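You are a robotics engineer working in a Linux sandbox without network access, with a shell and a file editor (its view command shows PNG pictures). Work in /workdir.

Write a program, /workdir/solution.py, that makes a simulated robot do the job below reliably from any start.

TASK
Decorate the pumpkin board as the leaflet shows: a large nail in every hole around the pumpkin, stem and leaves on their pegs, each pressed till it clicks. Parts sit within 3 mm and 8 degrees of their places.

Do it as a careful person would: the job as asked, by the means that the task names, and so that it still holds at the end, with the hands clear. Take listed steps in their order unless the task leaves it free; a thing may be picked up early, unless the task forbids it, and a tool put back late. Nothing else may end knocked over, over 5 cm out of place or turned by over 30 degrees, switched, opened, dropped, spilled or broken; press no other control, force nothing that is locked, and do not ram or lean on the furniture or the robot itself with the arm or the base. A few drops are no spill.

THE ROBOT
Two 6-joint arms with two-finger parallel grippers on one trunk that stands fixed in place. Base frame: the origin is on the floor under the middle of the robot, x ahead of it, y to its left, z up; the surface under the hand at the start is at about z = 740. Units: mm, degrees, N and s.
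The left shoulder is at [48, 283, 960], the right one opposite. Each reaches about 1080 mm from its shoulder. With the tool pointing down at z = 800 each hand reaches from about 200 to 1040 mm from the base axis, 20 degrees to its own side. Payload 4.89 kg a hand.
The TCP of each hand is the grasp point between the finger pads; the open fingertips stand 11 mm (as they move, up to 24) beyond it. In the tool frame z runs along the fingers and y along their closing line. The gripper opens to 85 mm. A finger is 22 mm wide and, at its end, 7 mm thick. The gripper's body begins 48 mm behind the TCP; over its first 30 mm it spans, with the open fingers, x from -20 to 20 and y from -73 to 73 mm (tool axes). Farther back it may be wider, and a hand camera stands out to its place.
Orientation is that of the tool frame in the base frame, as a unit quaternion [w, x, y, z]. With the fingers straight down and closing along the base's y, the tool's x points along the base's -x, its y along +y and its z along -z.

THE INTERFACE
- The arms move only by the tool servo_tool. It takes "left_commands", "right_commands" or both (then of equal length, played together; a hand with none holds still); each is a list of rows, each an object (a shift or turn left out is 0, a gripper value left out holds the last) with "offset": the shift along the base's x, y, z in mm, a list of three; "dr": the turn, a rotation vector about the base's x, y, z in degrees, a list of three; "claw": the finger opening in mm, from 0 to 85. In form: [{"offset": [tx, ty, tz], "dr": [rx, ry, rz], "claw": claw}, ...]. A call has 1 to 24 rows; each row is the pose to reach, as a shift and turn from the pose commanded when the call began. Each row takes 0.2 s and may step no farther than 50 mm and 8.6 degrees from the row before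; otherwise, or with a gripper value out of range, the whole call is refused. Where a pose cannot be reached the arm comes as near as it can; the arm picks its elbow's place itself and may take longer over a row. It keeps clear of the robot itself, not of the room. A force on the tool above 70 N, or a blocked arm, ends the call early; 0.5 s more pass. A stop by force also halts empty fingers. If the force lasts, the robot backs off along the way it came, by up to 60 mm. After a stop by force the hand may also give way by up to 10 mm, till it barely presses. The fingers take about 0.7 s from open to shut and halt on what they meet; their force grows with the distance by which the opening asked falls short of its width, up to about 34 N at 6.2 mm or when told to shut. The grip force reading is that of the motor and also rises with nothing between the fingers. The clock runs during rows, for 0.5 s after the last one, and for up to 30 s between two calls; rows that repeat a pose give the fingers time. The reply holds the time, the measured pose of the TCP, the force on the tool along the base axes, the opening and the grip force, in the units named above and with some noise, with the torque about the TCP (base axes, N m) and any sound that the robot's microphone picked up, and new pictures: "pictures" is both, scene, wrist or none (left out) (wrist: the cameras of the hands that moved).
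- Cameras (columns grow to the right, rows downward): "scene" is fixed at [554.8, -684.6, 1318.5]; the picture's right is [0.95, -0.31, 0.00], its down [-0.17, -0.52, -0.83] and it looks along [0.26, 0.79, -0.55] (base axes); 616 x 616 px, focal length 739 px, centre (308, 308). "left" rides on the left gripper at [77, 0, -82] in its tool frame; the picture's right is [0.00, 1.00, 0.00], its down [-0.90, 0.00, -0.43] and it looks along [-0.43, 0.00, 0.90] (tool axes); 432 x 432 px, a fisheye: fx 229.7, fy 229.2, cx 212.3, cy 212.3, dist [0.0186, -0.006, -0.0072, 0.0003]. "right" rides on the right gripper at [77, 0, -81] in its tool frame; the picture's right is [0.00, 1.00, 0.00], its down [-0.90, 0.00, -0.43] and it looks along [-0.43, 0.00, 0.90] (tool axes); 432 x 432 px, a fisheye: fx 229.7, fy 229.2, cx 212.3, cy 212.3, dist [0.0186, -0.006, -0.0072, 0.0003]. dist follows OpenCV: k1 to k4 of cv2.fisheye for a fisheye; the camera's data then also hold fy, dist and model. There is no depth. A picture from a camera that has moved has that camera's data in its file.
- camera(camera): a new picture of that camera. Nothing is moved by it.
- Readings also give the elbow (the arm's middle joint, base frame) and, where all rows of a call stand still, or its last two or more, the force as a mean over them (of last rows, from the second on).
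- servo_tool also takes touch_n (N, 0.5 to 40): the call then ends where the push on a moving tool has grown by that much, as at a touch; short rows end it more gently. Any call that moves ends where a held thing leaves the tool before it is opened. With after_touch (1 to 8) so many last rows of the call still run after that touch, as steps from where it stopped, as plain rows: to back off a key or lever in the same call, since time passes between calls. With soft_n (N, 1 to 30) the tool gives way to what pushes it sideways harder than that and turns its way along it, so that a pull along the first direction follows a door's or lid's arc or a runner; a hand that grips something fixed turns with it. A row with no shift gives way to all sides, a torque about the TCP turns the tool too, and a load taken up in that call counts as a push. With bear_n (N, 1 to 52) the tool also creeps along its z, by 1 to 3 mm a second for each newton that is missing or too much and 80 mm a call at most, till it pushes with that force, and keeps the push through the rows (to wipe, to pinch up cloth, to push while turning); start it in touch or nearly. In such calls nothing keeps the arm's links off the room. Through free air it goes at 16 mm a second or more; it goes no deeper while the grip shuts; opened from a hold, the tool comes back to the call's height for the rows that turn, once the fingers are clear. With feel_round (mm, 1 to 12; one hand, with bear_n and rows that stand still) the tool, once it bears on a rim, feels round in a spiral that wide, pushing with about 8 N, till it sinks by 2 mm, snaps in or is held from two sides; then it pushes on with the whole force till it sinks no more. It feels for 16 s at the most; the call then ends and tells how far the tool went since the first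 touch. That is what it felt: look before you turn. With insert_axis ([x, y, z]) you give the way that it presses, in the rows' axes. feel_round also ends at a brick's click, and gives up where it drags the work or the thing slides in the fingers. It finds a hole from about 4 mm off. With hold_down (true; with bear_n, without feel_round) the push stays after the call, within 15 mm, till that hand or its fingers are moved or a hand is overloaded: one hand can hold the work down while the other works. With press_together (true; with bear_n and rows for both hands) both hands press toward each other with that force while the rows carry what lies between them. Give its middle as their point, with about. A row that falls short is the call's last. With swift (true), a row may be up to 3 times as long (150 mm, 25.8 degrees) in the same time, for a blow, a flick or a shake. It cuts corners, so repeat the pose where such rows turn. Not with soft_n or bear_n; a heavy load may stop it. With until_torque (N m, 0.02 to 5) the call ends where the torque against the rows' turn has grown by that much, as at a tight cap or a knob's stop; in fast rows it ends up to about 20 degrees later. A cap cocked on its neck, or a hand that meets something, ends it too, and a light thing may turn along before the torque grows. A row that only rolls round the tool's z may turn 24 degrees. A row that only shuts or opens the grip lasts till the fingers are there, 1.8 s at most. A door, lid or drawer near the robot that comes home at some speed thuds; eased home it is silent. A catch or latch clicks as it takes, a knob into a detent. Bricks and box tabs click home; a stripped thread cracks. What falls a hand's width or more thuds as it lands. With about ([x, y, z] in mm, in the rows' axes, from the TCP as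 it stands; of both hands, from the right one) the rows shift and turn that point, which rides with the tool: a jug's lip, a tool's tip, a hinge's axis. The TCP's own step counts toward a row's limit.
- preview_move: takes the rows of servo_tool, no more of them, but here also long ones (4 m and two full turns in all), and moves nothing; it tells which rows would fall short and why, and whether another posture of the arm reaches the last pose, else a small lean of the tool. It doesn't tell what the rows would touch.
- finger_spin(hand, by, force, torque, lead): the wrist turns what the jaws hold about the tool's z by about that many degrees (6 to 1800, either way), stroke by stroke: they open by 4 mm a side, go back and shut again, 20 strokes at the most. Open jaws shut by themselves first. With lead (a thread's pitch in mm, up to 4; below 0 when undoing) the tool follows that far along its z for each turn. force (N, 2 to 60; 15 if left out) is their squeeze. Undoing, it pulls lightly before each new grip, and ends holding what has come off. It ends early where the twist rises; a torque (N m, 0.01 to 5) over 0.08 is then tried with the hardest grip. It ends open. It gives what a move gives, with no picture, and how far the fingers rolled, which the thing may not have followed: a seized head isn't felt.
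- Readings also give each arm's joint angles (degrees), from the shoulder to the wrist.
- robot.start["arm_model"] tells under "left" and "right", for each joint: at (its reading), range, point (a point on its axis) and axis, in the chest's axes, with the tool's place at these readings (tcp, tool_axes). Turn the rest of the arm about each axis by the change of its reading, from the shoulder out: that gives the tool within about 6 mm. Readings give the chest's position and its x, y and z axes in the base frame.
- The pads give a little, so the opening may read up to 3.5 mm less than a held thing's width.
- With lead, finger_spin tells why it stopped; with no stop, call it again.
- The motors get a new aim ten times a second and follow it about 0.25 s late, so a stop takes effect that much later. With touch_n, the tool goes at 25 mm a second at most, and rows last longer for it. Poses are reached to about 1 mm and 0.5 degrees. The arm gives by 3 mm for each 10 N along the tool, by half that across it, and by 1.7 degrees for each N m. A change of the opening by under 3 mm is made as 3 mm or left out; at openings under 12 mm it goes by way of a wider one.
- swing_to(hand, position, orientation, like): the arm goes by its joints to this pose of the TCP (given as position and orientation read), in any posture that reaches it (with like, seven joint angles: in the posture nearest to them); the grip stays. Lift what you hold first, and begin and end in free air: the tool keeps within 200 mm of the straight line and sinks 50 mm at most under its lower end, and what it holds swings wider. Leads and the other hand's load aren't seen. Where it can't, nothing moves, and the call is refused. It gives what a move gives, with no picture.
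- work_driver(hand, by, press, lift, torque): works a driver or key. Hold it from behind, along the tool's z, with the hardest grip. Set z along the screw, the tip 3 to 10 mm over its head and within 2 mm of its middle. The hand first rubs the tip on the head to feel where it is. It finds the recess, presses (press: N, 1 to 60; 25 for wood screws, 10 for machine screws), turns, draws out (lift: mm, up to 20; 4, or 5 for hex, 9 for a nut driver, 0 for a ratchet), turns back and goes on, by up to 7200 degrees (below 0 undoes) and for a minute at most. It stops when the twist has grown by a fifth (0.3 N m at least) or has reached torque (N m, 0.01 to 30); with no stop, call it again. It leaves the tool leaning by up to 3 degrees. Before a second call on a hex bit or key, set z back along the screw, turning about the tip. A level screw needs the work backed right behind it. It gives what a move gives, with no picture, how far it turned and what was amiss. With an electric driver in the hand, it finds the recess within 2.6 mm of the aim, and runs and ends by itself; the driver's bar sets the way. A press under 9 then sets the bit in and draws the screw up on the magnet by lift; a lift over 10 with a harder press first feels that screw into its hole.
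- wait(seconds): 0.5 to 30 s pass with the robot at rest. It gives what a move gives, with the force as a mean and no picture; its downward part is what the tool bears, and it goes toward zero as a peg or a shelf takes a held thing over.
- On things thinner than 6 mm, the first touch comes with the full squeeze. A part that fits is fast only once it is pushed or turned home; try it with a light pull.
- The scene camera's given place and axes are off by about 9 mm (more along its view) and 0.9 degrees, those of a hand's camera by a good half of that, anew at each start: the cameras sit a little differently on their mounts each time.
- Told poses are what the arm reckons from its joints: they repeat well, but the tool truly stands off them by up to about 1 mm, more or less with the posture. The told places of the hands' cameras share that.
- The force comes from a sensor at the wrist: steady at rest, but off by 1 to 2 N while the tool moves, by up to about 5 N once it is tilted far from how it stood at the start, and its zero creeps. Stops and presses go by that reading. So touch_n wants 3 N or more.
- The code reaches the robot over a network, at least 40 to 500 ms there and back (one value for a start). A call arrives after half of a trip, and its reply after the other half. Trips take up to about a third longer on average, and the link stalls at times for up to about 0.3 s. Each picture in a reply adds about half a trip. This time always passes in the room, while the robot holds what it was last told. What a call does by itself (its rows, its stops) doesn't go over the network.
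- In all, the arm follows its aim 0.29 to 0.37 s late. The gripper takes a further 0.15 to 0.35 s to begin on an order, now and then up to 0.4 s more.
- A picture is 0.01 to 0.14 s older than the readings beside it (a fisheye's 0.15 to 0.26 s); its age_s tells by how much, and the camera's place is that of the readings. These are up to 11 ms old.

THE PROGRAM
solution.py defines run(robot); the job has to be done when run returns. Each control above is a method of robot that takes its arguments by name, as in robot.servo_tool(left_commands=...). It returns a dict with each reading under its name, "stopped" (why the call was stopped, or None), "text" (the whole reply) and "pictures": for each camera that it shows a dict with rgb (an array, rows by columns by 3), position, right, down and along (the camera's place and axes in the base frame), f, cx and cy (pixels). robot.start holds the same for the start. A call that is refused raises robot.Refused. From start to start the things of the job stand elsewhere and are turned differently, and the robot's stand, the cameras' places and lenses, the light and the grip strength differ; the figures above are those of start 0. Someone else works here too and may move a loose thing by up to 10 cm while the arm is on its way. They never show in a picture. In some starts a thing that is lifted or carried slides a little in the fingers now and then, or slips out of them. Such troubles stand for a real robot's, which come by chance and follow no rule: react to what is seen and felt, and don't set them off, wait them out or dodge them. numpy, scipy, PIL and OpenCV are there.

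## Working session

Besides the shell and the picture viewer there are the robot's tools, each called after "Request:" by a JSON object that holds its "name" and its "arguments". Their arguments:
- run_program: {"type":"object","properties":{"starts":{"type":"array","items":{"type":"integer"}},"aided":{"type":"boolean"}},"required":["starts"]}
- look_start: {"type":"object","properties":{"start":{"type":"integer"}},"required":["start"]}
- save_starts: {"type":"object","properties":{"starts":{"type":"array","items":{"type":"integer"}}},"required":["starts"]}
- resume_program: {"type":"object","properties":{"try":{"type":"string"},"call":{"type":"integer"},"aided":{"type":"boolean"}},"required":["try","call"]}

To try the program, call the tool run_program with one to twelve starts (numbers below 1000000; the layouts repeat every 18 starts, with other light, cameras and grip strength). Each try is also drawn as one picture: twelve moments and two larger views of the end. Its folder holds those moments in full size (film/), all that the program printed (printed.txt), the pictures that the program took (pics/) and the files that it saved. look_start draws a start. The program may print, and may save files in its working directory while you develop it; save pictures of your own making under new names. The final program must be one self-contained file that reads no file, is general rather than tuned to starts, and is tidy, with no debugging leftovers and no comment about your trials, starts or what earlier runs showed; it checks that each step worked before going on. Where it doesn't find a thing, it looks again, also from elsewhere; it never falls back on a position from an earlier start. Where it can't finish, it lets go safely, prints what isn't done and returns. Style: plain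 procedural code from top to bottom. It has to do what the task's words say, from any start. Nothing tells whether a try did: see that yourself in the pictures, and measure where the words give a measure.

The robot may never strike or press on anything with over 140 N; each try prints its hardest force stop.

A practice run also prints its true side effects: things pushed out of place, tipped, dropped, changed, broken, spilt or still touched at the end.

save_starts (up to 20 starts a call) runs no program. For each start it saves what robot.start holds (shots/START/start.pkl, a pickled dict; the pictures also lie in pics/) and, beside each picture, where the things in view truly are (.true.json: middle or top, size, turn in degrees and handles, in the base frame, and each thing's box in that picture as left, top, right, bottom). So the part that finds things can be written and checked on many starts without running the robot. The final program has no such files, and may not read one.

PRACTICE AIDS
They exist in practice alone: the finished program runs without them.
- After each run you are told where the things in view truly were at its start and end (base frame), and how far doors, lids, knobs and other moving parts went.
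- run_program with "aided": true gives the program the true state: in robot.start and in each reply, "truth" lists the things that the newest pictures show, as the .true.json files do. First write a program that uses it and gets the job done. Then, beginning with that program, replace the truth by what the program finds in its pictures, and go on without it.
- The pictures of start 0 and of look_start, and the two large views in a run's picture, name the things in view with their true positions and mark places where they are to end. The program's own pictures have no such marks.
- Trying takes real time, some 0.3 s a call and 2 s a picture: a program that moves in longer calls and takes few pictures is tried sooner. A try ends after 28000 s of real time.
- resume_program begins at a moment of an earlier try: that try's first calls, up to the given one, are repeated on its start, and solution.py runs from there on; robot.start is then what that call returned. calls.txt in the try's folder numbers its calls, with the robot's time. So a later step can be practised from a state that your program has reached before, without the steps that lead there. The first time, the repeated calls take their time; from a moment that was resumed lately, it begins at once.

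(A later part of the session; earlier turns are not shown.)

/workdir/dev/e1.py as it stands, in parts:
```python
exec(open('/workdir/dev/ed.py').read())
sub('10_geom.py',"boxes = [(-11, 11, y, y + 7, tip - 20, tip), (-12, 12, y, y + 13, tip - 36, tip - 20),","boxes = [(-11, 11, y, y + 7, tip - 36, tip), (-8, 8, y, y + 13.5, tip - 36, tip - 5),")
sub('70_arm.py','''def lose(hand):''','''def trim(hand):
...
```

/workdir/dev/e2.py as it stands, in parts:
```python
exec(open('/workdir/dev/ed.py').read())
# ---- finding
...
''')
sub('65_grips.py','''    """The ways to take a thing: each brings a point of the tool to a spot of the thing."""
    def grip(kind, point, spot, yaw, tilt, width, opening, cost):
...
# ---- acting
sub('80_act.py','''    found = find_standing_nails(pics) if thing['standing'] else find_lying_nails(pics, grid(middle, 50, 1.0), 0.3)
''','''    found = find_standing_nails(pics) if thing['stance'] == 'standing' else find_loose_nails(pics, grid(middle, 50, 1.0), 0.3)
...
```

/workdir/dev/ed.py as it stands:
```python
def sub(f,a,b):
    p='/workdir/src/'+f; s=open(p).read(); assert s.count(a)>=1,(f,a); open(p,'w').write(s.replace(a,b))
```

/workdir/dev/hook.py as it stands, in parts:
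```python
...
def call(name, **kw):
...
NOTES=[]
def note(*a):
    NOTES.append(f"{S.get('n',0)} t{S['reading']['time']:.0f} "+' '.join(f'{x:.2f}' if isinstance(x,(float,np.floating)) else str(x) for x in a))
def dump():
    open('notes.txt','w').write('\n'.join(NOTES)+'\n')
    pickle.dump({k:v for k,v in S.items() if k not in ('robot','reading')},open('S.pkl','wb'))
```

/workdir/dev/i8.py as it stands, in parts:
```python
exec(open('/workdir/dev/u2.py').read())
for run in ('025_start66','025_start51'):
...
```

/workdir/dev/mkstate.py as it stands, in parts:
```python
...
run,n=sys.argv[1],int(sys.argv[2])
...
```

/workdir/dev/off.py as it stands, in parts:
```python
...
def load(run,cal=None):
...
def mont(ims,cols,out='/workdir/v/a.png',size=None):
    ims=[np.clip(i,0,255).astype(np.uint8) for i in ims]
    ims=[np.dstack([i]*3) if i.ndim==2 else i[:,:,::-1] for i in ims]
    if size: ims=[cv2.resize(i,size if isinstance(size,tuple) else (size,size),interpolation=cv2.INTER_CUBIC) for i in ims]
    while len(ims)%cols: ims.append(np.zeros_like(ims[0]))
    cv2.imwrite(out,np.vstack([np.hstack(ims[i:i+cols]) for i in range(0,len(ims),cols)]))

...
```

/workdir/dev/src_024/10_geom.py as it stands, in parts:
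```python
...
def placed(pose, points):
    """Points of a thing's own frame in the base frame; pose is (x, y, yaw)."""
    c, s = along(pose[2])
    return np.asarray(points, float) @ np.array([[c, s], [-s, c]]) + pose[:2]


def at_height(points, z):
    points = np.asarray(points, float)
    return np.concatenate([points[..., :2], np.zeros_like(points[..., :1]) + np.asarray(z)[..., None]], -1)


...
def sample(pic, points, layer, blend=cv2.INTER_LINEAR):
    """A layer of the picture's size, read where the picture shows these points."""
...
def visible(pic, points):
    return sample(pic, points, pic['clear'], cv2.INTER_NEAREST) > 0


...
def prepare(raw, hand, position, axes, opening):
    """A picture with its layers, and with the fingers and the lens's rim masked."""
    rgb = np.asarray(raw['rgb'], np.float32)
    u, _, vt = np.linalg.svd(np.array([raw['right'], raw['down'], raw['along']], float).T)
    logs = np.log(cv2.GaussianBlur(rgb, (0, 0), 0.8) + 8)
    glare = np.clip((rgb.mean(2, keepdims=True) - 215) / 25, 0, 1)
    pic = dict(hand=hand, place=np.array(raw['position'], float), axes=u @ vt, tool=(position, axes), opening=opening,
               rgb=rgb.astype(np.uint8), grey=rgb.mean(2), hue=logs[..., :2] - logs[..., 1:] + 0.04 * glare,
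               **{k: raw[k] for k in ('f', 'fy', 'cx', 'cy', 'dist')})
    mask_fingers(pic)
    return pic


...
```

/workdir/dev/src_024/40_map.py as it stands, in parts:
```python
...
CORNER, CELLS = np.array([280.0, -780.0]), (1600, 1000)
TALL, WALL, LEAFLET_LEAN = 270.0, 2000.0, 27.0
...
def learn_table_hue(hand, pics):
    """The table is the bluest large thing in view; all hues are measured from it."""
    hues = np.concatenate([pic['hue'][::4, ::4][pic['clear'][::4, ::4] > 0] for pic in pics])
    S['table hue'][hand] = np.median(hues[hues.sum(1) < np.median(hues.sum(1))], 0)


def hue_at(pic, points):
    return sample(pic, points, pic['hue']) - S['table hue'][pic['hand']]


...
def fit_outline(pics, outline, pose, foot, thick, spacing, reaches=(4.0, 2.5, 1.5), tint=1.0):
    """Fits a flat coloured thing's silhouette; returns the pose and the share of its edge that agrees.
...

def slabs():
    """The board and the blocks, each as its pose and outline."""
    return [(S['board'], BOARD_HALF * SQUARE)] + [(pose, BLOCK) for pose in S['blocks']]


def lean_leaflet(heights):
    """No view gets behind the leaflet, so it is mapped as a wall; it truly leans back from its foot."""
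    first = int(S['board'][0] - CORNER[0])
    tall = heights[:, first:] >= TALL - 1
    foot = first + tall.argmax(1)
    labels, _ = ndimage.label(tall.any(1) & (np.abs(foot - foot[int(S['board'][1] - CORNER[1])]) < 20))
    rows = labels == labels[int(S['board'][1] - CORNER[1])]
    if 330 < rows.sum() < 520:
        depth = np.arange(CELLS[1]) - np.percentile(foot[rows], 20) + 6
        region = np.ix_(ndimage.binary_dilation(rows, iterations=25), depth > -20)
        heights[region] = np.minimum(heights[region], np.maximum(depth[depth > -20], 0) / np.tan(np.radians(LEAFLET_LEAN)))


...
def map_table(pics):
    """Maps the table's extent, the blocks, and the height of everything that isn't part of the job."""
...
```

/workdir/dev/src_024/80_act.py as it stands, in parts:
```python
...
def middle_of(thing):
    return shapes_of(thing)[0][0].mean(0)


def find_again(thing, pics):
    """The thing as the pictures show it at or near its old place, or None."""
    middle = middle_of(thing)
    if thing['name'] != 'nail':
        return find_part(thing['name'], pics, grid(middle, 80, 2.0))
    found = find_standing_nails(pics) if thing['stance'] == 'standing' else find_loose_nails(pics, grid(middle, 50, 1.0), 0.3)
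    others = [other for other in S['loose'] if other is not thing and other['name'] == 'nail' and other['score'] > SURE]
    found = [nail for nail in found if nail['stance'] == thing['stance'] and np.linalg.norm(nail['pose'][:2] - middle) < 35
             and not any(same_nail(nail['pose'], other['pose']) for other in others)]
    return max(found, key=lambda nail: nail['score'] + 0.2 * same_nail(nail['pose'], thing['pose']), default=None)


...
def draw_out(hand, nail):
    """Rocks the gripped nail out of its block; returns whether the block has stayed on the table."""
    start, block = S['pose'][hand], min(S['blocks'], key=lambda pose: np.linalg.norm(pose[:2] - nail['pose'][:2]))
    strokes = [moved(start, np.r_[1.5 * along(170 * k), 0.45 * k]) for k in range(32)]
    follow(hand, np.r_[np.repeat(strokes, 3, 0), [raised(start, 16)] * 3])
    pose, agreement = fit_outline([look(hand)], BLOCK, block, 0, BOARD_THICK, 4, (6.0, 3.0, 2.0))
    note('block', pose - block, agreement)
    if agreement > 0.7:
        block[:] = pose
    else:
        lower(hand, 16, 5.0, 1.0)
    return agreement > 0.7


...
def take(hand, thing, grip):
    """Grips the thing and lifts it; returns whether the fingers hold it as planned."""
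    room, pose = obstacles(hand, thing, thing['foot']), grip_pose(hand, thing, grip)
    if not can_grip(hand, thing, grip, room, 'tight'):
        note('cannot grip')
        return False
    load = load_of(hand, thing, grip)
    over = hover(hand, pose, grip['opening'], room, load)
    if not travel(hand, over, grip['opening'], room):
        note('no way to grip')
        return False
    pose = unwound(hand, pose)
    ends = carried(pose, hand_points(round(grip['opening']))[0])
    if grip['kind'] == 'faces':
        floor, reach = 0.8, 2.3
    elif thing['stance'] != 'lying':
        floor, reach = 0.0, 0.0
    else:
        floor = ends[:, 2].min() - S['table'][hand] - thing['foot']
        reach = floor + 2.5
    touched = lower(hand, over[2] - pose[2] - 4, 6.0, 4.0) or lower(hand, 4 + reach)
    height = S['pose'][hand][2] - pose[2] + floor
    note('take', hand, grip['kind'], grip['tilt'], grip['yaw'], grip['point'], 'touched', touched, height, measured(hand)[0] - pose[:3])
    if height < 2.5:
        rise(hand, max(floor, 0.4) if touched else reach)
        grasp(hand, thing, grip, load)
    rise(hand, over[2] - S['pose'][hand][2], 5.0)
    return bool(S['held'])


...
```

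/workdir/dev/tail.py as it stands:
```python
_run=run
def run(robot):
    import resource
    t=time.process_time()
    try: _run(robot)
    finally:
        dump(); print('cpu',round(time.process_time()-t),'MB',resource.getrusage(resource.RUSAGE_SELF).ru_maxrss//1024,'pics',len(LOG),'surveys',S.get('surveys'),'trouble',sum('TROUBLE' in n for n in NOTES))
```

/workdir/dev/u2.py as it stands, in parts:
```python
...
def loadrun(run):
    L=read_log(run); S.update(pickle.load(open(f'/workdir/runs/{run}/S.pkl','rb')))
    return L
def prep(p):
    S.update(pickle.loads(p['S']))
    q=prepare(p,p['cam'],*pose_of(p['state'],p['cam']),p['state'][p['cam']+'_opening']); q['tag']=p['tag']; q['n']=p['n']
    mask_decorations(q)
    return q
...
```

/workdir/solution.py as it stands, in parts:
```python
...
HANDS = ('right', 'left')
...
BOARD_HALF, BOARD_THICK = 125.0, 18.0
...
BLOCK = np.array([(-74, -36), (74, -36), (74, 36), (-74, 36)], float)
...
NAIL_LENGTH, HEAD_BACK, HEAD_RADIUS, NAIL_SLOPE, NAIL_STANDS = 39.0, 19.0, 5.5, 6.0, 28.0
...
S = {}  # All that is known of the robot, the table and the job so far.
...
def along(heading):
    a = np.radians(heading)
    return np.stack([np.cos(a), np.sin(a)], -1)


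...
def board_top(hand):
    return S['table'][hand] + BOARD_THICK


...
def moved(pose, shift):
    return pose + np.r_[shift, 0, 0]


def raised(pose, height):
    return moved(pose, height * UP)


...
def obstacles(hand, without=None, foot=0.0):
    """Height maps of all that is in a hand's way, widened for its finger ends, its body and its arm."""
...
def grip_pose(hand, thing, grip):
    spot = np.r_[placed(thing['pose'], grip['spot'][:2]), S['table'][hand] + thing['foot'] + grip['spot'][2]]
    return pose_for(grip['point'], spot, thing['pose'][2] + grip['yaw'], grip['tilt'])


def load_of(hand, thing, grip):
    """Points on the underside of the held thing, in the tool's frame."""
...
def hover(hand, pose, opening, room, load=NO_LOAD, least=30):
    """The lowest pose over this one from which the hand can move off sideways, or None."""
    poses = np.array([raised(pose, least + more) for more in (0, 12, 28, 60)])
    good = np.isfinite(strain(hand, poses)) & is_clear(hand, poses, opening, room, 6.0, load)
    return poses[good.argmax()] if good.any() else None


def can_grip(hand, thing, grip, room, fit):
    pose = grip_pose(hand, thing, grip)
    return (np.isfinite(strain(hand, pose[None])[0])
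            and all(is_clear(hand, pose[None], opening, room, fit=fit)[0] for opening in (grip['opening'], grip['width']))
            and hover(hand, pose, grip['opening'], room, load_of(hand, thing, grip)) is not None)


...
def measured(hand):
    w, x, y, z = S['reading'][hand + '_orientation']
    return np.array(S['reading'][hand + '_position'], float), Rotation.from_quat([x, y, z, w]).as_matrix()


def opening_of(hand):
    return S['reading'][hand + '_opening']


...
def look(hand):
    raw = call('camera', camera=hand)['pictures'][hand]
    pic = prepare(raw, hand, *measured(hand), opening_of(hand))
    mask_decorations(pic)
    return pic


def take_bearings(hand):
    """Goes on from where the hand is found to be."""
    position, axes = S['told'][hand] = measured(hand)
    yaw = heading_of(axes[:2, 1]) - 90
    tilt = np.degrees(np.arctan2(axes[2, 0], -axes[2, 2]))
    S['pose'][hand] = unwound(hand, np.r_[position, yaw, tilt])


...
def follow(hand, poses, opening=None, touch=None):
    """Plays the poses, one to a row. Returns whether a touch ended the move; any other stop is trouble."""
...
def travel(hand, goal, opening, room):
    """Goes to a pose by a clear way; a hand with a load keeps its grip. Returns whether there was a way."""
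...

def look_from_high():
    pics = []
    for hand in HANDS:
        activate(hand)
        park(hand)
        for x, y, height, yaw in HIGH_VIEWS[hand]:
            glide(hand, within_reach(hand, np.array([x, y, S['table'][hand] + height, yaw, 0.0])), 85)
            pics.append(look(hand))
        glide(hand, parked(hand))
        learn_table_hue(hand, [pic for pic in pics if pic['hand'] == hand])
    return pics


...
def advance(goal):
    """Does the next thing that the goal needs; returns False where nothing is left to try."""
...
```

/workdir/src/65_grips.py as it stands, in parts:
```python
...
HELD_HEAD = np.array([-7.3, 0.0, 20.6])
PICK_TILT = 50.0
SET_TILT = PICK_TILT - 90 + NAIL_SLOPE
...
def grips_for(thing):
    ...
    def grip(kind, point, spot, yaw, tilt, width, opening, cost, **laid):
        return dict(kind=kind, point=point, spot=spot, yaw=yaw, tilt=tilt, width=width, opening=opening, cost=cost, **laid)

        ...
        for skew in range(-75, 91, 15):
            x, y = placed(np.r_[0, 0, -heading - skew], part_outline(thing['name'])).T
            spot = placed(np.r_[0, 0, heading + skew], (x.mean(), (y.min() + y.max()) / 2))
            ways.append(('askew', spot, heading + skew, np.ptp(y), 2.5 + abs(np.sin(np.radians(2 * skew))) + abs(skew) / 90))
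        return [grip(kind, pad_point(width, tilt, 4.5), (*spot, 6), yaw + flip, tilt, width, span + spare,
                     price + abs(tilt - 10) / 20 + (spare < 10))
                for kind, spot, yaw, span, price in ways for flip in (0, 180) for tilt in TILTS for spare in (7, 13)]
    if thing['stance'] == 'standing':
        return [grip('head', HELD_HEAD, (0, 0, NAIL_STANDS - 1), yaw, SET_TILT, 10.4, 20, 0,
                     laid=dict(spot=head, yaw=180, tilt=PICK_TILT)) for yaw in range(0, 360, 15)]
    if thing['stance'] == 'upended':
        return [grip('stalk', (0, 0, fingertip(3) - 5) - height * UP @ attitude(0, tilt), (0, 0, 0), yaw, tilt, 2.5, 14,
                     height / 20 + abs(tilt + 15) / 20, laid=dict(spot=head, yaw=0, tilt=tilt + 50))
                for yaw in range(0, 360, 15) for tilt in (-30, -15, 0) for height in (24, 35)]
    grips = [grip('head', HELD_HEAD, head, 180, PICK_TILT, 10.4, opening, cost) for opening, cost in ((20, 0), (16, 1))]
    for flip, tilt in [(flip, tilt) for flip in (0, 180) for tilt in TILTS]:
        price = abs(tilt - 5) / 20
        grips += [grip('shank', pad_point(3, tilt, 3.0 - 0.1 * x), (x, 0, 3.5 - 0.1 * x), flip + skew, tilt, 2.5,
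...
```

```bash
cd /workdir && cat dev/mkstate.py dev/tail_up.py; grep -B1 width runs/025_start66/notes.txt | grep -A1 "take.*head" | grep width | awk '{print $4}' | tr '\n' ' '; sed -n 425,431p runs/025_start66/calls.txt; ls runs/025_start66 runs/025_start66/film | head -30
```

```text
exec(open('/workdir/dev/off.py').read())
run,n=sys.argv[1],int(sys.argv[2])
st=pickle.load(open(f'/workdir/runs/{run}/S.pkl','rb')); L=read_log(run)
p=min((p for p in L if p['n']>n),key=lambda p:p['n']); st.update(pickle.loads(p['S']))
st.update(search=[],surveys=[0],held=None)
for t in st['loose']: t['failed']=[]
pickle.dump(st,open(f'/workdir/dev/state_{run}.pkl','wb')); print(p['n'],st['blocks'],len(st['loose']))
def run(robot):
    S.update(pickle.load(open(f'/workdir/dev/state_{RUN}.pkl','rb')))
    S.update(robot=robot, reading=robot.start)
    for hand in HANDS: take_bearings(hand)
    global things_for, survey
    old=list(S['loose'])
    things_for=lambda goal:[t for t in S['loose'] if not any(t is o for o in old)]
    def survey(): raise KeyError
    for goal,spot,foot in ((4,placed(S['board'],(20,-40)),18),(5,np.array([575.,90.]),0),(6,placed(S['board'],(-85,-100)),18)):
        done=False
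        for t in old:
            if t['name']!='nail' or t['score']<0.8 or t['stance']!='lying': continue
            for hand in HANDS:
                g=dict(kind='shank',point=pad_point(3,60,1.9),spot=(12,0,2.3),yaw=0,tilt=60,width=2.5,opening=12,cost=0)
                if not done and can_grip(hand,t,g,obstacles(hand,t),'roomy') and strain(hand,grip_pose(hand,t,g)[None])[0]<1:
                    activate(hand)
                    if examine(hand,t,look_before_grip(hand,t,g)) and take(hand,t,g):
                        P=pose_for(g['point'],np.r_[spot,S['table'][hand]+foot+32.5],-20*SIDE[hand],-36)
                        done=True
                        try:
                            carry(hand,raised(P,30)); lower(hand,24,5.0,3.0) or lower(hand,9,3.0,0.4)
                            note('UPENDED',S['pose'][hand][2]-P[2]); let_go(hand,40); S['search']=[spot]
                        except RuntimeError as trouble: note('TROUBLE',repr(trouble))
        for _ in range(10):
            try:
                if goal in S['done'] or not advance(goal): break
            except RuntimeError as trouble: note('TROUBLE',repr(trouble))
            except KeyError: break
    withdraw()
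    print('\n'.join(n[:150] for n in NOTES if not any(k in n for k in ('board','probe','drop'))))
10.40 10.80 10.80 10.80 10.80 10.00 10.40 10.40 10.40 10.40 10.40 10.40 10.40 10.40 10.40 10.40 0.00 0.00 10.80 10.80 425 1015.1 s camera
426 1016.8 s servo_tool
427 1020.9 s servo_tool
428 1026.2 s servo_tool
429 1028.6 s servo_tool
430 1030.8 s servo_tool
431 1032.8 s servo_tool
runs/025_start66:
S.pkl
calls.txt
film
film.png
log.seq
notes.txt
pics
printed.txt
solution.py

runs/025_start66/film:
00_0s.png
01_55s.png
02_141s.png
03_233s.png
04_393s.png
05_612s.png
06_939s.png
07_1156s.png
08_1427s.png
09_1761s.png
10_2414s.png
11_2710s.png
```

```bash
cd /workdir && python3 dev/mkstate.py 025_start66 430 && cat > dev/tail_st.py <<'E'
def truth_near(hand,tag):
    look(hand); t=S['reading'].get('truth') or []
    note(tag,[(u['centre'],u.get('tilt')) for u in t if u['name']=='large nail' and np.linalg.norm(np.array(u['centre'][:2])-SPOT)<45 and u['centre'][2]>755],measured(hand)[0],opening_of(hand),S['reading'][hand+'_wrist_force'],S['reading'][hand+'_moment'])
def draw_out(hand, nail):
    start = S['pose'][hand]
    truth_near(hand,'gripped')
    strokes = [moved(start, np.r_[1.5 * along(170 * k), 0.45 * k]) for k in range(32)]
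    try:
        for k in range(6):
            follow(hand,[strokes[k]]*2); truth_near(hand,f'stroke {k}')
    finally:
        truth_near(hand,'end')
    raise KeyError
def run(robot):
    S.update(pickle.load(open(f'/workdir/dev/state_{RUN}.pkl','rb')))
    S.update(robot=robot, reading=robot.start)
    for hand in HANDS: take_bearings(hand)
    global things_for
    things_for=lambda goal:[t for t in S['loose'] if t['stance']=='standing']
    try: advance(5)
    except (KeyError,RuntimeError) as e: note('TROUBLE',repr(e))
    print('\n'.join(n[:220] for n in NOTES))
E
(cat src/[0-9]*.py dev/hook.py; echo "RUN='025_start66'; SPOT=(720,248)"; cat dev/tail_st.py dev/tail.py) > solution.py
```

```text
433 [array([759.81, 229.69,   0.31]), array([ 760.29, -179.97,    0.04])] 26
```

Request:
{"name": "resume_program", "arguments": {"try": "025_start66", "call": 430, "aided": true}}

```text
start 66: the program ran to its end; ended at 1072 s after 25 calls; force stops 0; side effects: none; picture: runs/026_start66/film.png
truly, at the start (base frame, mm): drilled pumpkin board middle [810.0, 25.0, 753.0], turned -90.0 degrees; large nail middle [958.0, 106.0, 743.0], turned -100.0 degrees; large nail middle [639.0, -70.0, 743.0], turned -88.0 degrees; large nail middle [635.0, 232.0, 743.0], turned 88.0 degrees; large nail middle [516.0, 193.0, 743.0], turned -143.0 degrees; large nail middle [635.0, 138.0, 743.0], turned 154.0 degrees; large nail middle [526.0, -12.0, 743.0], turned -146.0 degrees; large nail middle [676.0, -259.0, 743.0], turned -98.0 degrees; large nail middle [800.0, -242.0, 743.0], turned 41.0 degrees; large nail middle [860.0, -132.0, 743.0], turned 99.0 degrees; large nail middle [627.0, -178.0, 743.0], turned 156.0 degrees; large nail middle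 [545.0, -235.0, 743.0], turned 161.0 degrees; large nail middle [969.0, -252.0, 743.0], turned -4.0 degrees; large nail middle [612.0, 20.0, 743.0], turned 138.0 degrees; curly stem middle [903.0, -204.0, 746.0], turned 75.0 degrees; thick green leaf middle [898.0, 204.0, 746.0], turned -87.0 degrees
truly, at the end (base frame, mm): drilled pumpkin board middle [810.0, 25.0, 753.0], turned -90.0 degrees; large nail middle [854.0, -34.0, 766.0], turned -134.0 degrees; large nail middle [831.0, -60.0, 766.0], turned -176.0 degrees; large nail middle [635.0, 232.0, 743.0], turned 88.0 degrees; large nail middle [817.0, 308.0, 743.0], turned 94.0 degrees; large nail middle [516.0, 193.0, 743.0], turned -143.0 degrees; large nail middle [766.0, -68.0, 766.0], turned 136.0 degrees; large nail middle [729.0, 247.0, 769.0], turned 81.0 degrees; large nail middle [792.0, 368.0, 743.0], turned 136.0 degrees; large nail middle [526.0, -12.0, 743.0], turned -146.0 degrees; large nail middle [676.0, -259.0, 743.0], turned -98.0 degrees; large nail middle [800.0, -242.0, 743.0], turned 41.0 degrees; large nail middle [863.0, -3.0, 766.0], turned -144.0 degrees; large nail middle [627.0, -178.0, 743.0], turned 156.0 degrees; large nail middle [545.0, -235.0, 743.0], turned 161.0 degrees; large nail middle [969.0, -252.0, 743.0], turned -4.0 degrees
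1162 t1031 GOAL 5 left head -34.00 True
1168 t1041 doubt (array([720.22, 246.98,   0.  ]), 0.97, 0.0)
1175 t1052 look nail [720.22 247.48   0.  ] 0.79 -> (array([720.22, 247.48,   0.  ]), 0.94, 0.0)
1179 t1063 take left head -34.00 0 [-7.3  0.  20.6] touched False 0.00 [ 0.26 -0.08  0.14]
1181 t1066 width 10.40 26.40
1182 t1066 gripped [([719.0, 248.0, 768.0], 1)] [702.8 247.6 797.7] 10.40 [-2.3, -1.2, 1.5] [0.21, -0.03, 0.19]
1184 t1068 stroke 0 [([729.0, 246.0, 768.0], 3)] [704.1 247.4 797.5] 0.00 [-1.3, -1.3, 1.0] [0.17, -0.02, 0.13]
1185 t1069 TEXT stopped in row 1 (left hand): the held thing left the tool; the commanded pose is now the measured one
1186 t1069 end [([729.0, 247.0, 769.0], 3)] [704.1 247.5 797.6] 0.00 [-1.0, -1.3, 0.8] [0.16, -0.08, 0.11]
1187 t1072 TROUBLE RuntimeError('the left hand was stopped on its way')
cpu 1 MB 178 pics 8 surveys [0] trouble 1
```

```bash
cd /workdir && python3 - <<'E'
exec(open('dev/ed.py').read())
sub('65_grips.py',"""        return [grip('head', HELD_HEAD, (0, 0, NAIL_STANDS - 1), yaw, SET_TILT, 10.4, 20, 0,
                     laid=dict(spot=head, yaw=180, tilt=PICK_TILT)) for yaw in range(0, 360, 15)]""",
"""        return [grip('rim', np.array([-1.0, 0, 17.0]), (0, 0, NAIL_STANDS - 1), yaw, tilt, 10.4, 20, abs(tilt + 30) / 15,
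                     laid=dict(spot=(-HEAD_BACK, 0, 14), yaw=180, tilt=tilt + 75))
                for yaw in range(0, 360, 15) for tilt in (-45, -30, -15)]""")
E
cat > dev/tail_st.py <<'E'
def truth_near(hand,tag):
    look(hand); t=S['reading'].get('truth') or []
    note(tag,[(u['centre'],u.get('tilt')) for u in t if u['name']=='large nail' and np.linalg.norm(np.array(u['centre'][:2])-SPOT)<45 and u['centre'][2]>755],measured(hand)[0],opening_of(hand),S['reading'][hand+'_wrist_force'],S['reading'][hand+'_moment'])
_draw=draw_out
def draw_out(hand, nail):
    truth_near(hand,'gripped')
    try: return _draw(hand,nail)
    finally: truth_near(hand,'end')
def run(robot):
    S.update(pickle.load(open(f'/workdir/dev/state_{RUN}.pkl','rb')))
    S.update(robot=robot, reading=robot.start)
    for hand in HANDS: take_bearings(hand)
    global things_for
    things_for=lambda goal:[t for t in S['loose'] if t['stance']=='standing' or 'origin' in t]
    try:
        for _ in range(3): advance(5)
    except (KeyError,RuntimeError) as e: note('TROUBLE',repr(e))
    print('\n'.join(n[:220] for n in NOTES))
E
(cat src/[0-9]*.py dev/hook.py; echo "RUN='025_start66'; SPOT=(720,248)"; cat dev/tail_st.py dev/tail.py) > solution.py
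```

```text
(no output)
```

Request:
{"name": "resume_program", "arguments": {"try": "025_start66", "call": 430, "aided": true}}

```text
start 66: the program ran to its end; ended at 1098 s after 39 calls; force stops 0; side effects: none; picture: runs/027_start66/film.png
truly, at the start (base frame, mm): drilled pumpkin board middle [810.0, 25.0, 753.0], turned -90.0 degrees; large nail middle [958.0, 106.0, 743.0], turned -100.0 degrees; large nail middle [639.0, -70.0, 743.0], turned -88.0 degrees; large nail middle [635.0, 232.0, 743.0], turned 88.0 degrees; large nail middle [516.0, 193.0, 743.0], turned -143.0 degrees; large nail middle [635.0, 138.0, 743.0], turned 154.0 degrees; large nail middle [526.0, -12.0, 743.0], turned -146.0 degrees; large nail middle [676.0, -259.0, 743.0], turned -98.0 degrees; large nail middle [800.0, -242.0, 743.0], turned 41.0 degrees; large nail middle [860.0, -132.0, 743.0], turned 99.0 degrees; large nail middle [627.0, -178.0, 743.0], turned 156.0 degrees; large nail middle [545.0, -235.0, 743.0], turned 161.0 degrees; large nail middle [969.0, -252.0, 743.0], turned -4.0 degrees; large nail middle [612.0, 20.0, 743.0], turned 138.0 degrees; curly stem middle [903.0, -204.0, 746.0], turned 75.0 degrees; thick green leaf middle [898.0, 204.0, 746.0], turned -87.0 degrees
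truly, at the end (base frame, mm): drilled pumpkin board middle [810.0, 25.0, 753.0], turned -90.0 degrees; large nail middle [854.0, -34.0, 766.0], turned -134.0 degrees; large nail middle [831.0, -60.0, 766.0], turned -176.0 degrees; large nail middle [635.0, 232.0, 743.0], turned 88.0 degrees; large nail middle [821.0, 320.0, 743.0], turned 62.0 degrees; large nail middle [516.0, 193.0, 743.0], turned -143.0 degrees; large nail middle [766.0, -68.0, 766.0], turned 136.0 degrees; large nail middle [792.0, 368.0, 743.0], turned 136.0 degrees; large nail middle [526.0, -12.0, 743.0], turned -146.0 degrees; large nail middle [676.0, -259.0, 743.0], turned -98.0 degrees; large nail middle [800.0, -242.0, 743.0], turned 41.0 degrees; large nail middle [863.0, -3.0, 766.0], turned -144.0 degrees; large nail middle [627.0, -178.0, 743.0], turned 156.0 degrees; large nail middle [545.0, -235.0, 743.0], turned 161.0 degrees; large nail middle [969.0, -252.0, 743.0], turned -4.0 degrees; large nail middle [800.0, -72.0, 766.0], turned 132.0 degrees
1162 t1031 GOAL 5 left rim -30 False
1168 t1041 doubt (array([719.72, 246.98,   0.  ]), 0.98, 0.0)
1175 t1051 look nail [720.22 247.48   0.  ] 0.79 -> (array([720.22, 247.48,   0.  ]), 0.93, 0.0)
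1178 t1060 take left rim -30 0 [-1.  0. 17.] touched True 11.51 [-0.45  0.12 11.51]
1179 t1062 GOAL 5 left rim -30 False
1184 t1068 doubt (array([718.75, 241.47,   0.  ]), 0.99, 0.0)
1191 t1079 look nail [720.22 247.48   0.  ] 0.93 -> (array([718.24, 242.47,   0.  ]), 0.91, 0.0)
1195 t1090 take left rim -30 15 [-1.  0. 17.] touched False 0.00 [-0.2  -0.05  0.01]
1197 t1093 width 10.80 26.70
1198 t1093 gripped [([720.0, 243.0, 768.0], 1)] [709.  240.  798.7] 10.80 [-1.3, -0.5, 0.2] [0.14, 0.08, 0.13]
1199 t1096 TEXT stopped in row 7 (left hand): the held thing left the tool; the commanded pose is now the measured one
1200 t1096 end [([732.0, 246.0, 769.0], 3)] [707.6 240.3 799.6] 0.00 [-0.5, -1.7, 0.1] [0.23, -0.08, 0.1]
1201 t1098 TROUBLE RuntimeError('the left hand was stopped on its way')
cpu 2 MB 179 pics 12 surveys [0] trouble 1
```

```bash
cd /workdir && cat > dev/tail_st.py <<'E'
def truth_near(hand,tag):
    look(hand); t=S['reading'].get('truth') or []
    note(tag,[(u['centre'],u.get('tilt'),u['yaw']) for u in t if u['name']=='large nail' and np.linalg.norm(np.array(u['centre'][:2])-SPOT)<45 and u['centre'][2]>755],measured(hand)[0],opening_of(hand),S['reading'][hand+'_gripper_force'],S['reading'][hand+'_wrist_force'],S['reading'][hand+'_moment'])
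_lower=lower
def lower(hand,depth,touch=3.5,step=0.6):
    truth_near(hand,'before lower')
    for _ in range(4):
        r=_lower(hand,depth/4,touch,step); truth_near(hand,f'lowered {r}')
        if r: break
    return r
def draw_out(hand, nail):
    start = S['pose'][hand]
    truth_near(hand,'gripped'); call('wait',seconds=3); truth_near(hand,'waited')
    try:
        for k in (1,2,3,5,8,12,16):
            follow(hand,[raised(start,k)]*2); truth_near(hand,f'lift {k}')
    finally:
        truth_near(hand,'end')
    raise KeyError
def run(robot):
    S.update(pickle.load(open(f'/workdir/dev/state_{RUN}.pkl','rb')))
    S.update(robot=robot, reading=robot.start)
    for hand in HANDS: take_bearings(hand)
    global things_for
    things_for=lambda goal:[t for t in S['loose'] if t['stance']=='standing' or 'origin' in t]
    try:
        for _ in range(3): advance(5)
    except (KeyError,RuntimeError) as e: note('TROUBLE',repr(e))
    print('\n'.join(n[:220] for n in NOTES))
E
(cat src/[0-9]*.py dev/hook.py; echo "RUN='025_start66'; SPOT=(720,248)"; cat dev/tail_st.py dev/tail.py) > solution.py
```

```text
(no output)
```

Request:
{"name": "resume_program", "arguments": {"try": "025_start66", "call": 430, "aided": true}}

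```text
start 66: the program ran to its end; ended at 1087 s after 41 calls; force stops 0; side effects: none; picture: runs/028_start66/film.png
truly, at the start (base frame, mm): drilled pumpkin board middle [810.0, 25.0, 753.0], turned -90.0 degrees; large nail middle [958.0, 106.0, 743.0], turned -100.0 degrees; large nail middle [639.0, -70.0, 743.0], turned -88.0 degrees; large nail middle [635.0, 232.0, 743.0], turned 88.0 degrees; large nail middle [516.0, 193.0, 743.0], turned -143.0 degrees; large nail middle [635.0, 138.0, 743.0], turned 154.0 degrees; large nail middle [526.0, -12.0, 743.0], turned -146.0 degrees; large nail middle [676.0, -259.0, 743.0], turned -98.0 degrees; large nail middle [800.0, -242.0, 743.0], turned 41.0 degrees; large nail middle [860.0, -132.0, 743.0], turned 99.0 degrees; large nail middle [627.0, -178.0, 743.0], turned 156.0 degrees; large nail middle [545.0, -235.0, 743.0], turned 161.0 degrees; large nail middle [969.0, -252.0, 743.0], turned -4.0 degrees; large nail middle [612.0, 20.0, 743.0], turned 138.0 degrees; curly stem middle [903.0, -204.0, 746.0], turned 75.0 degrees; thick green leaf middle [898.0, 204.0, 746.0], turned -87.0 degrees
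truly, at the end (base frame, mm): drilled pumpkin board middle [810.0, 25.0, 753.0], turned -90.0 degrees; large nail middle [854.0, -34.0, 766.0], turned -134.0 degrees; large nail middle [831.0, -60.0, 766.0], turned -176.0 degrees; large nail middle [635.0, 232.0, 743.0], turned 88.0 degrees; large nail middle [817.0, 308.0, 743.0], turned 94.0 degrees; large nail middle [516.0, 193.0, 743.0], turned -143.0 degrees; large nail middle [766.0, -68.0, 766.0], turned 136.0 degrees; large nail middle [733.0, 249.0, 774.0], turned 80.0 degrees; large nail middle [792.0, 368.0, 743.0], turned 136.0 degrees; large nail middle [526.0, -12.0, 743.0], turned -146.0 degrees; large nail middle [676.0, -259.0, 743.0], turned -98.0 degrees; large nail middle [800.0, -242.0, 743.0], turned 41.0 degrees; large nail middle [863.0, -3.0, 766.0], turned -144.0 degrees; large nail middle [627.0, -178.0, 743.0], turned 156.0 degrees; large nail middle [545.0, -235.0, 743.0], turned 161.0 degrees; large nail middle [969.0, -252.0, 743.0], turned -4.0 degrees
1162 t1031 GOAL 5 left rim -30 False
1168 t1041 doubt (array([719.72, 247.48,   0.  ]), 0.97, 0.0)
1175 t1051 look nail [720.22 247.48   0.  ] 0.79 -> (array([719.72, 247.48,   0.  ]), 0.93, 0.0)
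1178 t1058 before lower [([719.0, 242.0, 767.0], 0, 69.0)] [710.1 247.5 829.7] 20.40 0.20 [-0.3, -1.6, -0.2] [0.18, -0.07, 0.09]
1180 t1060 lowered False [([719.0, 242.0, 767.0], 0, 69.0)] [710.  247.6 822.4] 20.40 0.00 [-0.4, -1.8, 1.0] [0.23, 0.01, 0.12]
1182 t1062 lowered False [([719.0, 242.0, 767.0], 0, 69.0)] [710.  247.7 816. ] 20.40 0.00 [-0.9, -1.7, 1.2] [0.2, -0.04, 0.13]
1184 t1064 lowered False [([719.0, 242.0, 767.0], 0, 69.0)] [709.9 247.4 809. ] 20.40 0.00 [-0.9, -1.9, 0.8] [0.24, -0.07, 0.13]
1186 t1066 lowered False [([720.0, 243.0, 767.0], 1, 68.0)] [710.  248.1 803.4] 20.40 0.20 [-1.2, -1.8, 0.9] [0.22, -0.11, 0.14]
1187 t1066 before lower [([720.0, 243.0, 767.0], 1, 68.0)] [710.  248.1 803.4] 20.40 0.20 [-1.2, -1.8, 0.9] [0.22, -0.11, 0.14]
1189 t1069 lowered False [([720.0, 243.0, 768.0], 1, 68.0)] [710.3 248.  802.1] 20.40 0.00 [-0.5, -1.5, 1.1] [0.18, 0.0, 0.11]
1191 t1071 lowered False [([720.0, 243.0, 768.0], 1, 68.0)] [710.  247.9 801.1] 20.40 0.10 [-0.6, -1.5, 0.9] [0.19, -0.02, 0.12]
1193 t1073 lowered False [([720.0, 243.0, 768.0], 1, 68.0)] [710.1 247.8 800.4] 20.40 0.20 [-0.6, -1.5, 0.7] [0.17, -0.05, 0.13]
1195 t1075 lowered False [([720.0, 243.0, 768.0], 1, 68.0)] [710.2 248.  799.4] 20.40 0.20 [-0.6, -1.8, 0.8] [0.21, -0.04, 0.13]
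1195 t1075 take left rim -30 0 [-1.  0. 17.] touched False 0.00 [-0.15  0.52  0.51]
1197 t1078 width 10.40 26.20
1198 t1078 gripped [([722.0, 248.0, 768.0], 2, 77.0)] [710.2 248.2 799.3] 10.40 26.20 [0.0, -2.1, 1.2] [0.26, 0.1, 0.13]
1200 t1083 waited [([734.0, 249.0, 772.0], 3, 80.0)] [710.2 248.  799.4] 0.00 19.60 [-0.4, -1.4, 0.8] [0.18, 0.0, 0.08]
1201 t1084 TEXT stopped in row 1 (left hand): the held thing left the tool; the commanded pose is now the measured one
1202 t1084 end [([734.0, 249.0, 773.0], 2, 80.0)] [710.2 248.  799.4] 0.00 19.70 [-0.4, -1.4, 0.5] [0.18, -0.02, 0.09]
1203 t1086 TROUBLE RuntimeError('the left hand was stopped on its way')
cpu 1 MB 178 pics 18 surveys [0] trouble 1
```

```bash
cd /workdir && python3 - <<'E'
exec(open('dev/ed.py').read())
sub('80_act.py',"""    \"\"\"Rocks the gripped nail out of its block; returns whether the block has stayed on the table.\"\"\"
    start, block = S['pose'][hand], min(S['blocks'], key=lambda pose: np.linalg.norm(pose[:2] - nail['pose'][:2]))
    strokes = [moved(start, np.r_[1.5 * along(170 * k), 0.45 * k]) for k in range(32)]
    follow(hand, np.r_[np.repeat(strokes, 3, 0), [raised(start, 16)] * 3])
    pose, agreement = fit_outline([look(hand)], BLOCK, block, 0, BOARD_THICK, 4, (6.0, 3.0, 2.0))
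    note('block', pose - block, agreement)
    if agreement > 0.7:
        block[:] = pose
    else:
        lower(hand, 16, 5.0, 1.0)
    return agreement > 0.7
""","""    \"\"\"Pulls the gripped nail from its block, or rocks it out if the block comes along; returns whether that has stayed.\"\"\"
    start, block = S['pose'][hand], min(S['blocks'], key=lambda pose: np.linalg.norm(pose[:2] - nail['pose'][:2]))
    rocking = [moved(start, np.r_[1.5 * along(170 * k), 0.45 * k]) for k in range(32) for _ in range(3)]
    for rows in ([raised(start, 8)], rocking):
        follow(hand, rows + [raised(start, 16)] * 3)
        if follow_block(block, [look(hand)]):
            return True
        lower(hand, 16, 5.0, 1.0)
    return False
""")
sub('80_act.py',"""    room, pose = obstacles(hand, thing, thing['foot']), grip_pose(hand, thing, grip)
    if not can_grip(hand, thing, grip, room, 'tight'):
        note('cannot grip')
        return False
    load = load_of(hand, thing, grip)
    over = hover(hand, pose, grip['opening'], room, load)
    if not travel(hand, over, grip['opening'], room):
""","""    if not can_grip(hand, thing, grip, obstacles(hand, thing, thing['foot']), 'tight'):
        note('cannot grip')
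        return False
    room, pose, load = obstacles(hand), grip_pose(hand, thing, grip), load_of(hand, thing, grip)
    over = hover(hand, pose, grip['opening'], room, load)
    if over is None or not travel(hand, over, grip['opening'], room):
""")
sub('80_act.py',"""    middle = middle_of(thing)
    if thing['name'] != 'nail':
        return find_part""","""    middle = middle_of(thing)
    for block in S['blocks']:
        follow_block(block, pics)
    if thing['name'] != 'nail':
        return find_part""")
sub('40_map.py',"""def slabs():""","""def follow_block(pose, pics):
    \"\"\"Updates a block's pose from those pictures that show it from close by; returns whether they do.\"\"\"
    def shows(pic):
        corners = at_height(placed(pose, 0.7 * BLOCK), board_top(pic['hand']))
        return visible(pic, corners).all() and np.linalg.norm(pic['place'] - corners.mean(0)) < 240

    near = [pic for pic in pics if shows(pic)]
    for shift in [np.zeros(3)] + [np.r_[9 * along(bearing), yaw] for bearing in range(0, 360, 90) for yaw in (-10, 10)]:
        fitted, agreement = fit_outline(near, BLOCK, pose + shift, 0, BOARD_THICK, 4, (8.0, 4.0, 2.0)) if near else (pose, 0)
        if agreement > 0.7:
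            note('block', fitted - pose, agreement) if np.abs(fitted - pose).max() > 2 else None
            pose[:] = fitted
            return True
    return False


def slabs():""")
# glare
sub('10_geom.py',"hue=logs[..., :2] - logs[..., 1:] + 0.04 * glare,","hue=np.dstack([logs[..., :2] - logs[..., 1:], glare]),")
sub('10_geom.py',"rgb.mean(2, keepdims=True) - 215","rgb.mean(2) - 215")
sub('40_map.py',"""    hues = np.concatenate([pic['hue'][::4, ::4][pic['clear'][::4, ::4] > 0] for pic in pics])
""","""    hues = np.concatenate([pic['hue'][::4, ::4][pic['clear'][::4, ::4] > 0] for pic in pics])
    hues = hues[hues[:, 2] < 0.2, :2]
""")
sub('40_map.py',"""    return sample(pic, points, pic['hue']) - S['table hue'][pic['hand']]
""","""    \"\"\"Red over green and green over blue, beyond the table's; what glares has lost its colour and counts as warm.\"\"\"
    found, table = sample(pic, points, pic['hue']), S['table hue'][pic['hand']]
    return found[..., :2] - table + found[..., 2:] * (np.maximum(table, 0) + 0.04)
""")
sub('40_map.py',"""def lean_leaflet(heights):
    \"\"\"No view gets behind the leaflet, so it is mapped as a wall; it truly leans back from its foot.\"\"\"
    first = int(S['board'][0] - CORNER[0])
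    tall = heights[:, first:] >= TALL - 1
    foot = first + tall.argmax(1)
    labels, _ = ndimage.label(tall.any(1) & (np.abs(foot - foot[int(S['board'][1] - CORNER[1])]) < 20))
    rows = labels == labels[int(S['board'][1] - CORNER[1])]
    if 330 < rows.sum() < 520:
        depth = np.arange(CELLS[1]) - np.percentile(foot[rows], 20) + 6
        region = np.ix_(ndimage.binary_dilation(rows, iterations=25), depth > -20)
        heights[region] = np.minimum(heights[region], np.maximum(depth[depth > -20], 0) / np.tan(np.radians(LEAFLET_LEAN)))
""","""def lean_leaflet(heights, bare):
    \"\"\"No view gets behind the leaflet, so it is mapped as a wall; it truly leans back from its straight foot.\"\"\"
    first, row = (S['board'][:2] + (BOARD_HALF + 15, 0) - CORNER).astype(int)
    feet = first + cv2.erode(1 - bare[:, first:], np.ones((1, 40)), anchor=(0, 0)).argmax(1)
    foot = int(np.median(feet[row - 150:row + 150]))
    labels, _ = ndimage.label(ndimage.binary_closing(np.abs(feet - foot) < 8, np.ones(90)))
    rows = labels == labels[row]
    note('leaflet', foot + CORNER[0], rows.sum())
    if 370 < rows.sum() < 520:
        slope = np.clip((np.arange(CELLS[1]) - foot + 5) / np.tan(np.radians(LEAFLET_LEAN)), 0, TALL)[foot - 20:]
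        wider = ndimage.binary_dilation(rows, iterations=25)
        heights[wider, foot - 20:] = np.minimum(heights[wider, foot - 20:], slope)
        heights[rows, foot - 20:] = slope
""")
sub('40_map.py',"    lean_leaflet(heights)\n","    heights[heights <= 10] = 0\n    lean_leaflet(heights, bare)\n")
E
cat > dev/tail_st.py <<'E'
def run(robot):
    S.update(pickle.load(open(f'/workdir/dev/state_{RUN}.pkl','rb')))
    S.update(robot=robot, reading=robot.start)
    for hand in HANDS: take_bearings(hand)
    global things_for
    things_for=lambda goal:[t for t in S['loose'] if t['stance']=='standing' or 'origin' in t]
    for _ in range(5):
        try:
            if GOAL in S['done'] or not things_for(0): break
            advance(GOAL)
        except (KeyError,RuntimeError) as e: note('TROUBLE',repr(e))
    print('\n'.join(n[:220] for n in NOTES), S['blocks'])
E
(cat src/[0-9]*.py dev/hook.py; echo "RUN='025_start66'; GOAL=5"; cat dev/tail_st.py dev/tail.py) > solution.py
cat > dev/i9.py <<'E'
exec(open('/workdir/dev/u2.py').read())
import os
def note(*a): print('  ',*a,end='')
runs=[r for r in sorted(os.listdir('runs')) if r[:3] in ('016','017','021','025')]
ims=[]
for r in runs[int(sys.argv[1])::2]:
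    L=loadrun(r); ends=[int(l.split()[0]) for l in open(f'runs/{r}/notes.txt') if 'SURVEY' in l]
    for k,e in enumerate(ends[:2]):
        start=max(p['n'] for p in L if p['n']<=e and 'look_from_high' in p['tag'])-45
        ps=[p for p in L if start<=p['n']<=e]; pics=[prep(p) for p in ps]
        for h in HANDS: learn_table_hue(h,[p for p in pics if p['hand']==h and 'look_from_high' in p['tag']])
        print(r,k,len(pics),end=''); map_table(pics); print(len(S['blocks']),S['front'],S['left'])
        H=np.minimum(S['others'],255)[int(-500-CORNER[1]):int(500-CORNER[1]),int(400-CORNER[0]):int(1200-CORNER[0])]
        im=np.dstack([np.sqrt(H/255)*255]*3).astype(np.uint8).copy(); cv2.putText(im,r[-2:],(5,80),0,2.8,(255,0,0),5); ims.append(im)
pickle.dump(ims,open(f'/tmp/ims{sys.argv[1]}.pkl','wb'))
E
(python3 dev/i9.py 0 > /tmp/o0 2>&1 &  python3 dev/i9.py 1 > /tmp/o1 2>&1; wait); cat /tmp/o0 /tmp/o1; python3 -c "
exec(open('/workdir/dev/off.py').read())
mont(pickle.load(open('/tmp/ims0.pkl','rb'))+pickle.load(open('/tmp/ims1.pkl','rb')),8,size=(192,240))"
```

```text
016_start19 0 53   leaflet 990.0 3202 400.0 601.0
016_start22 0 53   leaflet 985.0 4252 400.0 599.0
016_start30 0 53   leaflet 991.0 4272 400.0 601.0
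016_start30 1 69   leaflet 989.0 4271 400.0 601.0
017_start25 0 53   leaflet 991.0 4252 400.0 603.0
017_start27 0 53   leaflet 989.0 4252 398.0 603.0
017_start27 1 69   leaflet 991.0 4252 398.0 603.0
017_start41 0 53   leaflet 989.0 5012 400.0 601.0
017_start41 1 72   leaflet 991.0 4272 400.0 601.0
021_start21 0 53   leaflet 991.0 4252 400.0 601.0
021_start31 0 53   leaflet 989.0 4252 400.0 599.0
021_start35 0 53   leaflet 985.0 4272 400.0 601.0
025_start29 0 53   leaflet 989.0 4272 400.0 601.0
025_start45 0 53   leaflet 989.0 4312 400.0 601.0
025_start59 0 53   leaflet 989.0 4952 400.0 601.0
016_start20 0 53   leaflet 991.0 4252 400.0 601.0
016_start23 0 53   leaflet 989.0 5012 398.0 601.0
016_start33 0 53   leaflet 989.0 4292 398.0 601.0
017_start26 0 53   leaflet 989.0 4252 400.0 601.0
017_start28 0 53   leaflet 987.0 4292 400.0 599.0
017_start48 0 53   leaflet 989.0 4252 400.0 601.0
017_start48 1 73   leaflet 989.0 4272 400.0 601.0
021_start24 0 53   leaflet 989.0 4272 400.0 653.0
021_start32 0 53   leaflet 991.0 4252 400.0 601.0
021_start36 0 53   leaflet 989.0 4292 400.0 601.0
025_start34 0 53   leaflet 987.0 4312 400.0 699.0
025_start34 1 71   leaflet 987.0 2882 400.0 701.0
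025_start51 0 53   leaflet 989.0 4272 400.0 601.0
025_start66 0 53   leaflet 989.0 4292 400.0 599.0
025_start66 1 72   leaflet 989.0 4292 400.0 599.0
```

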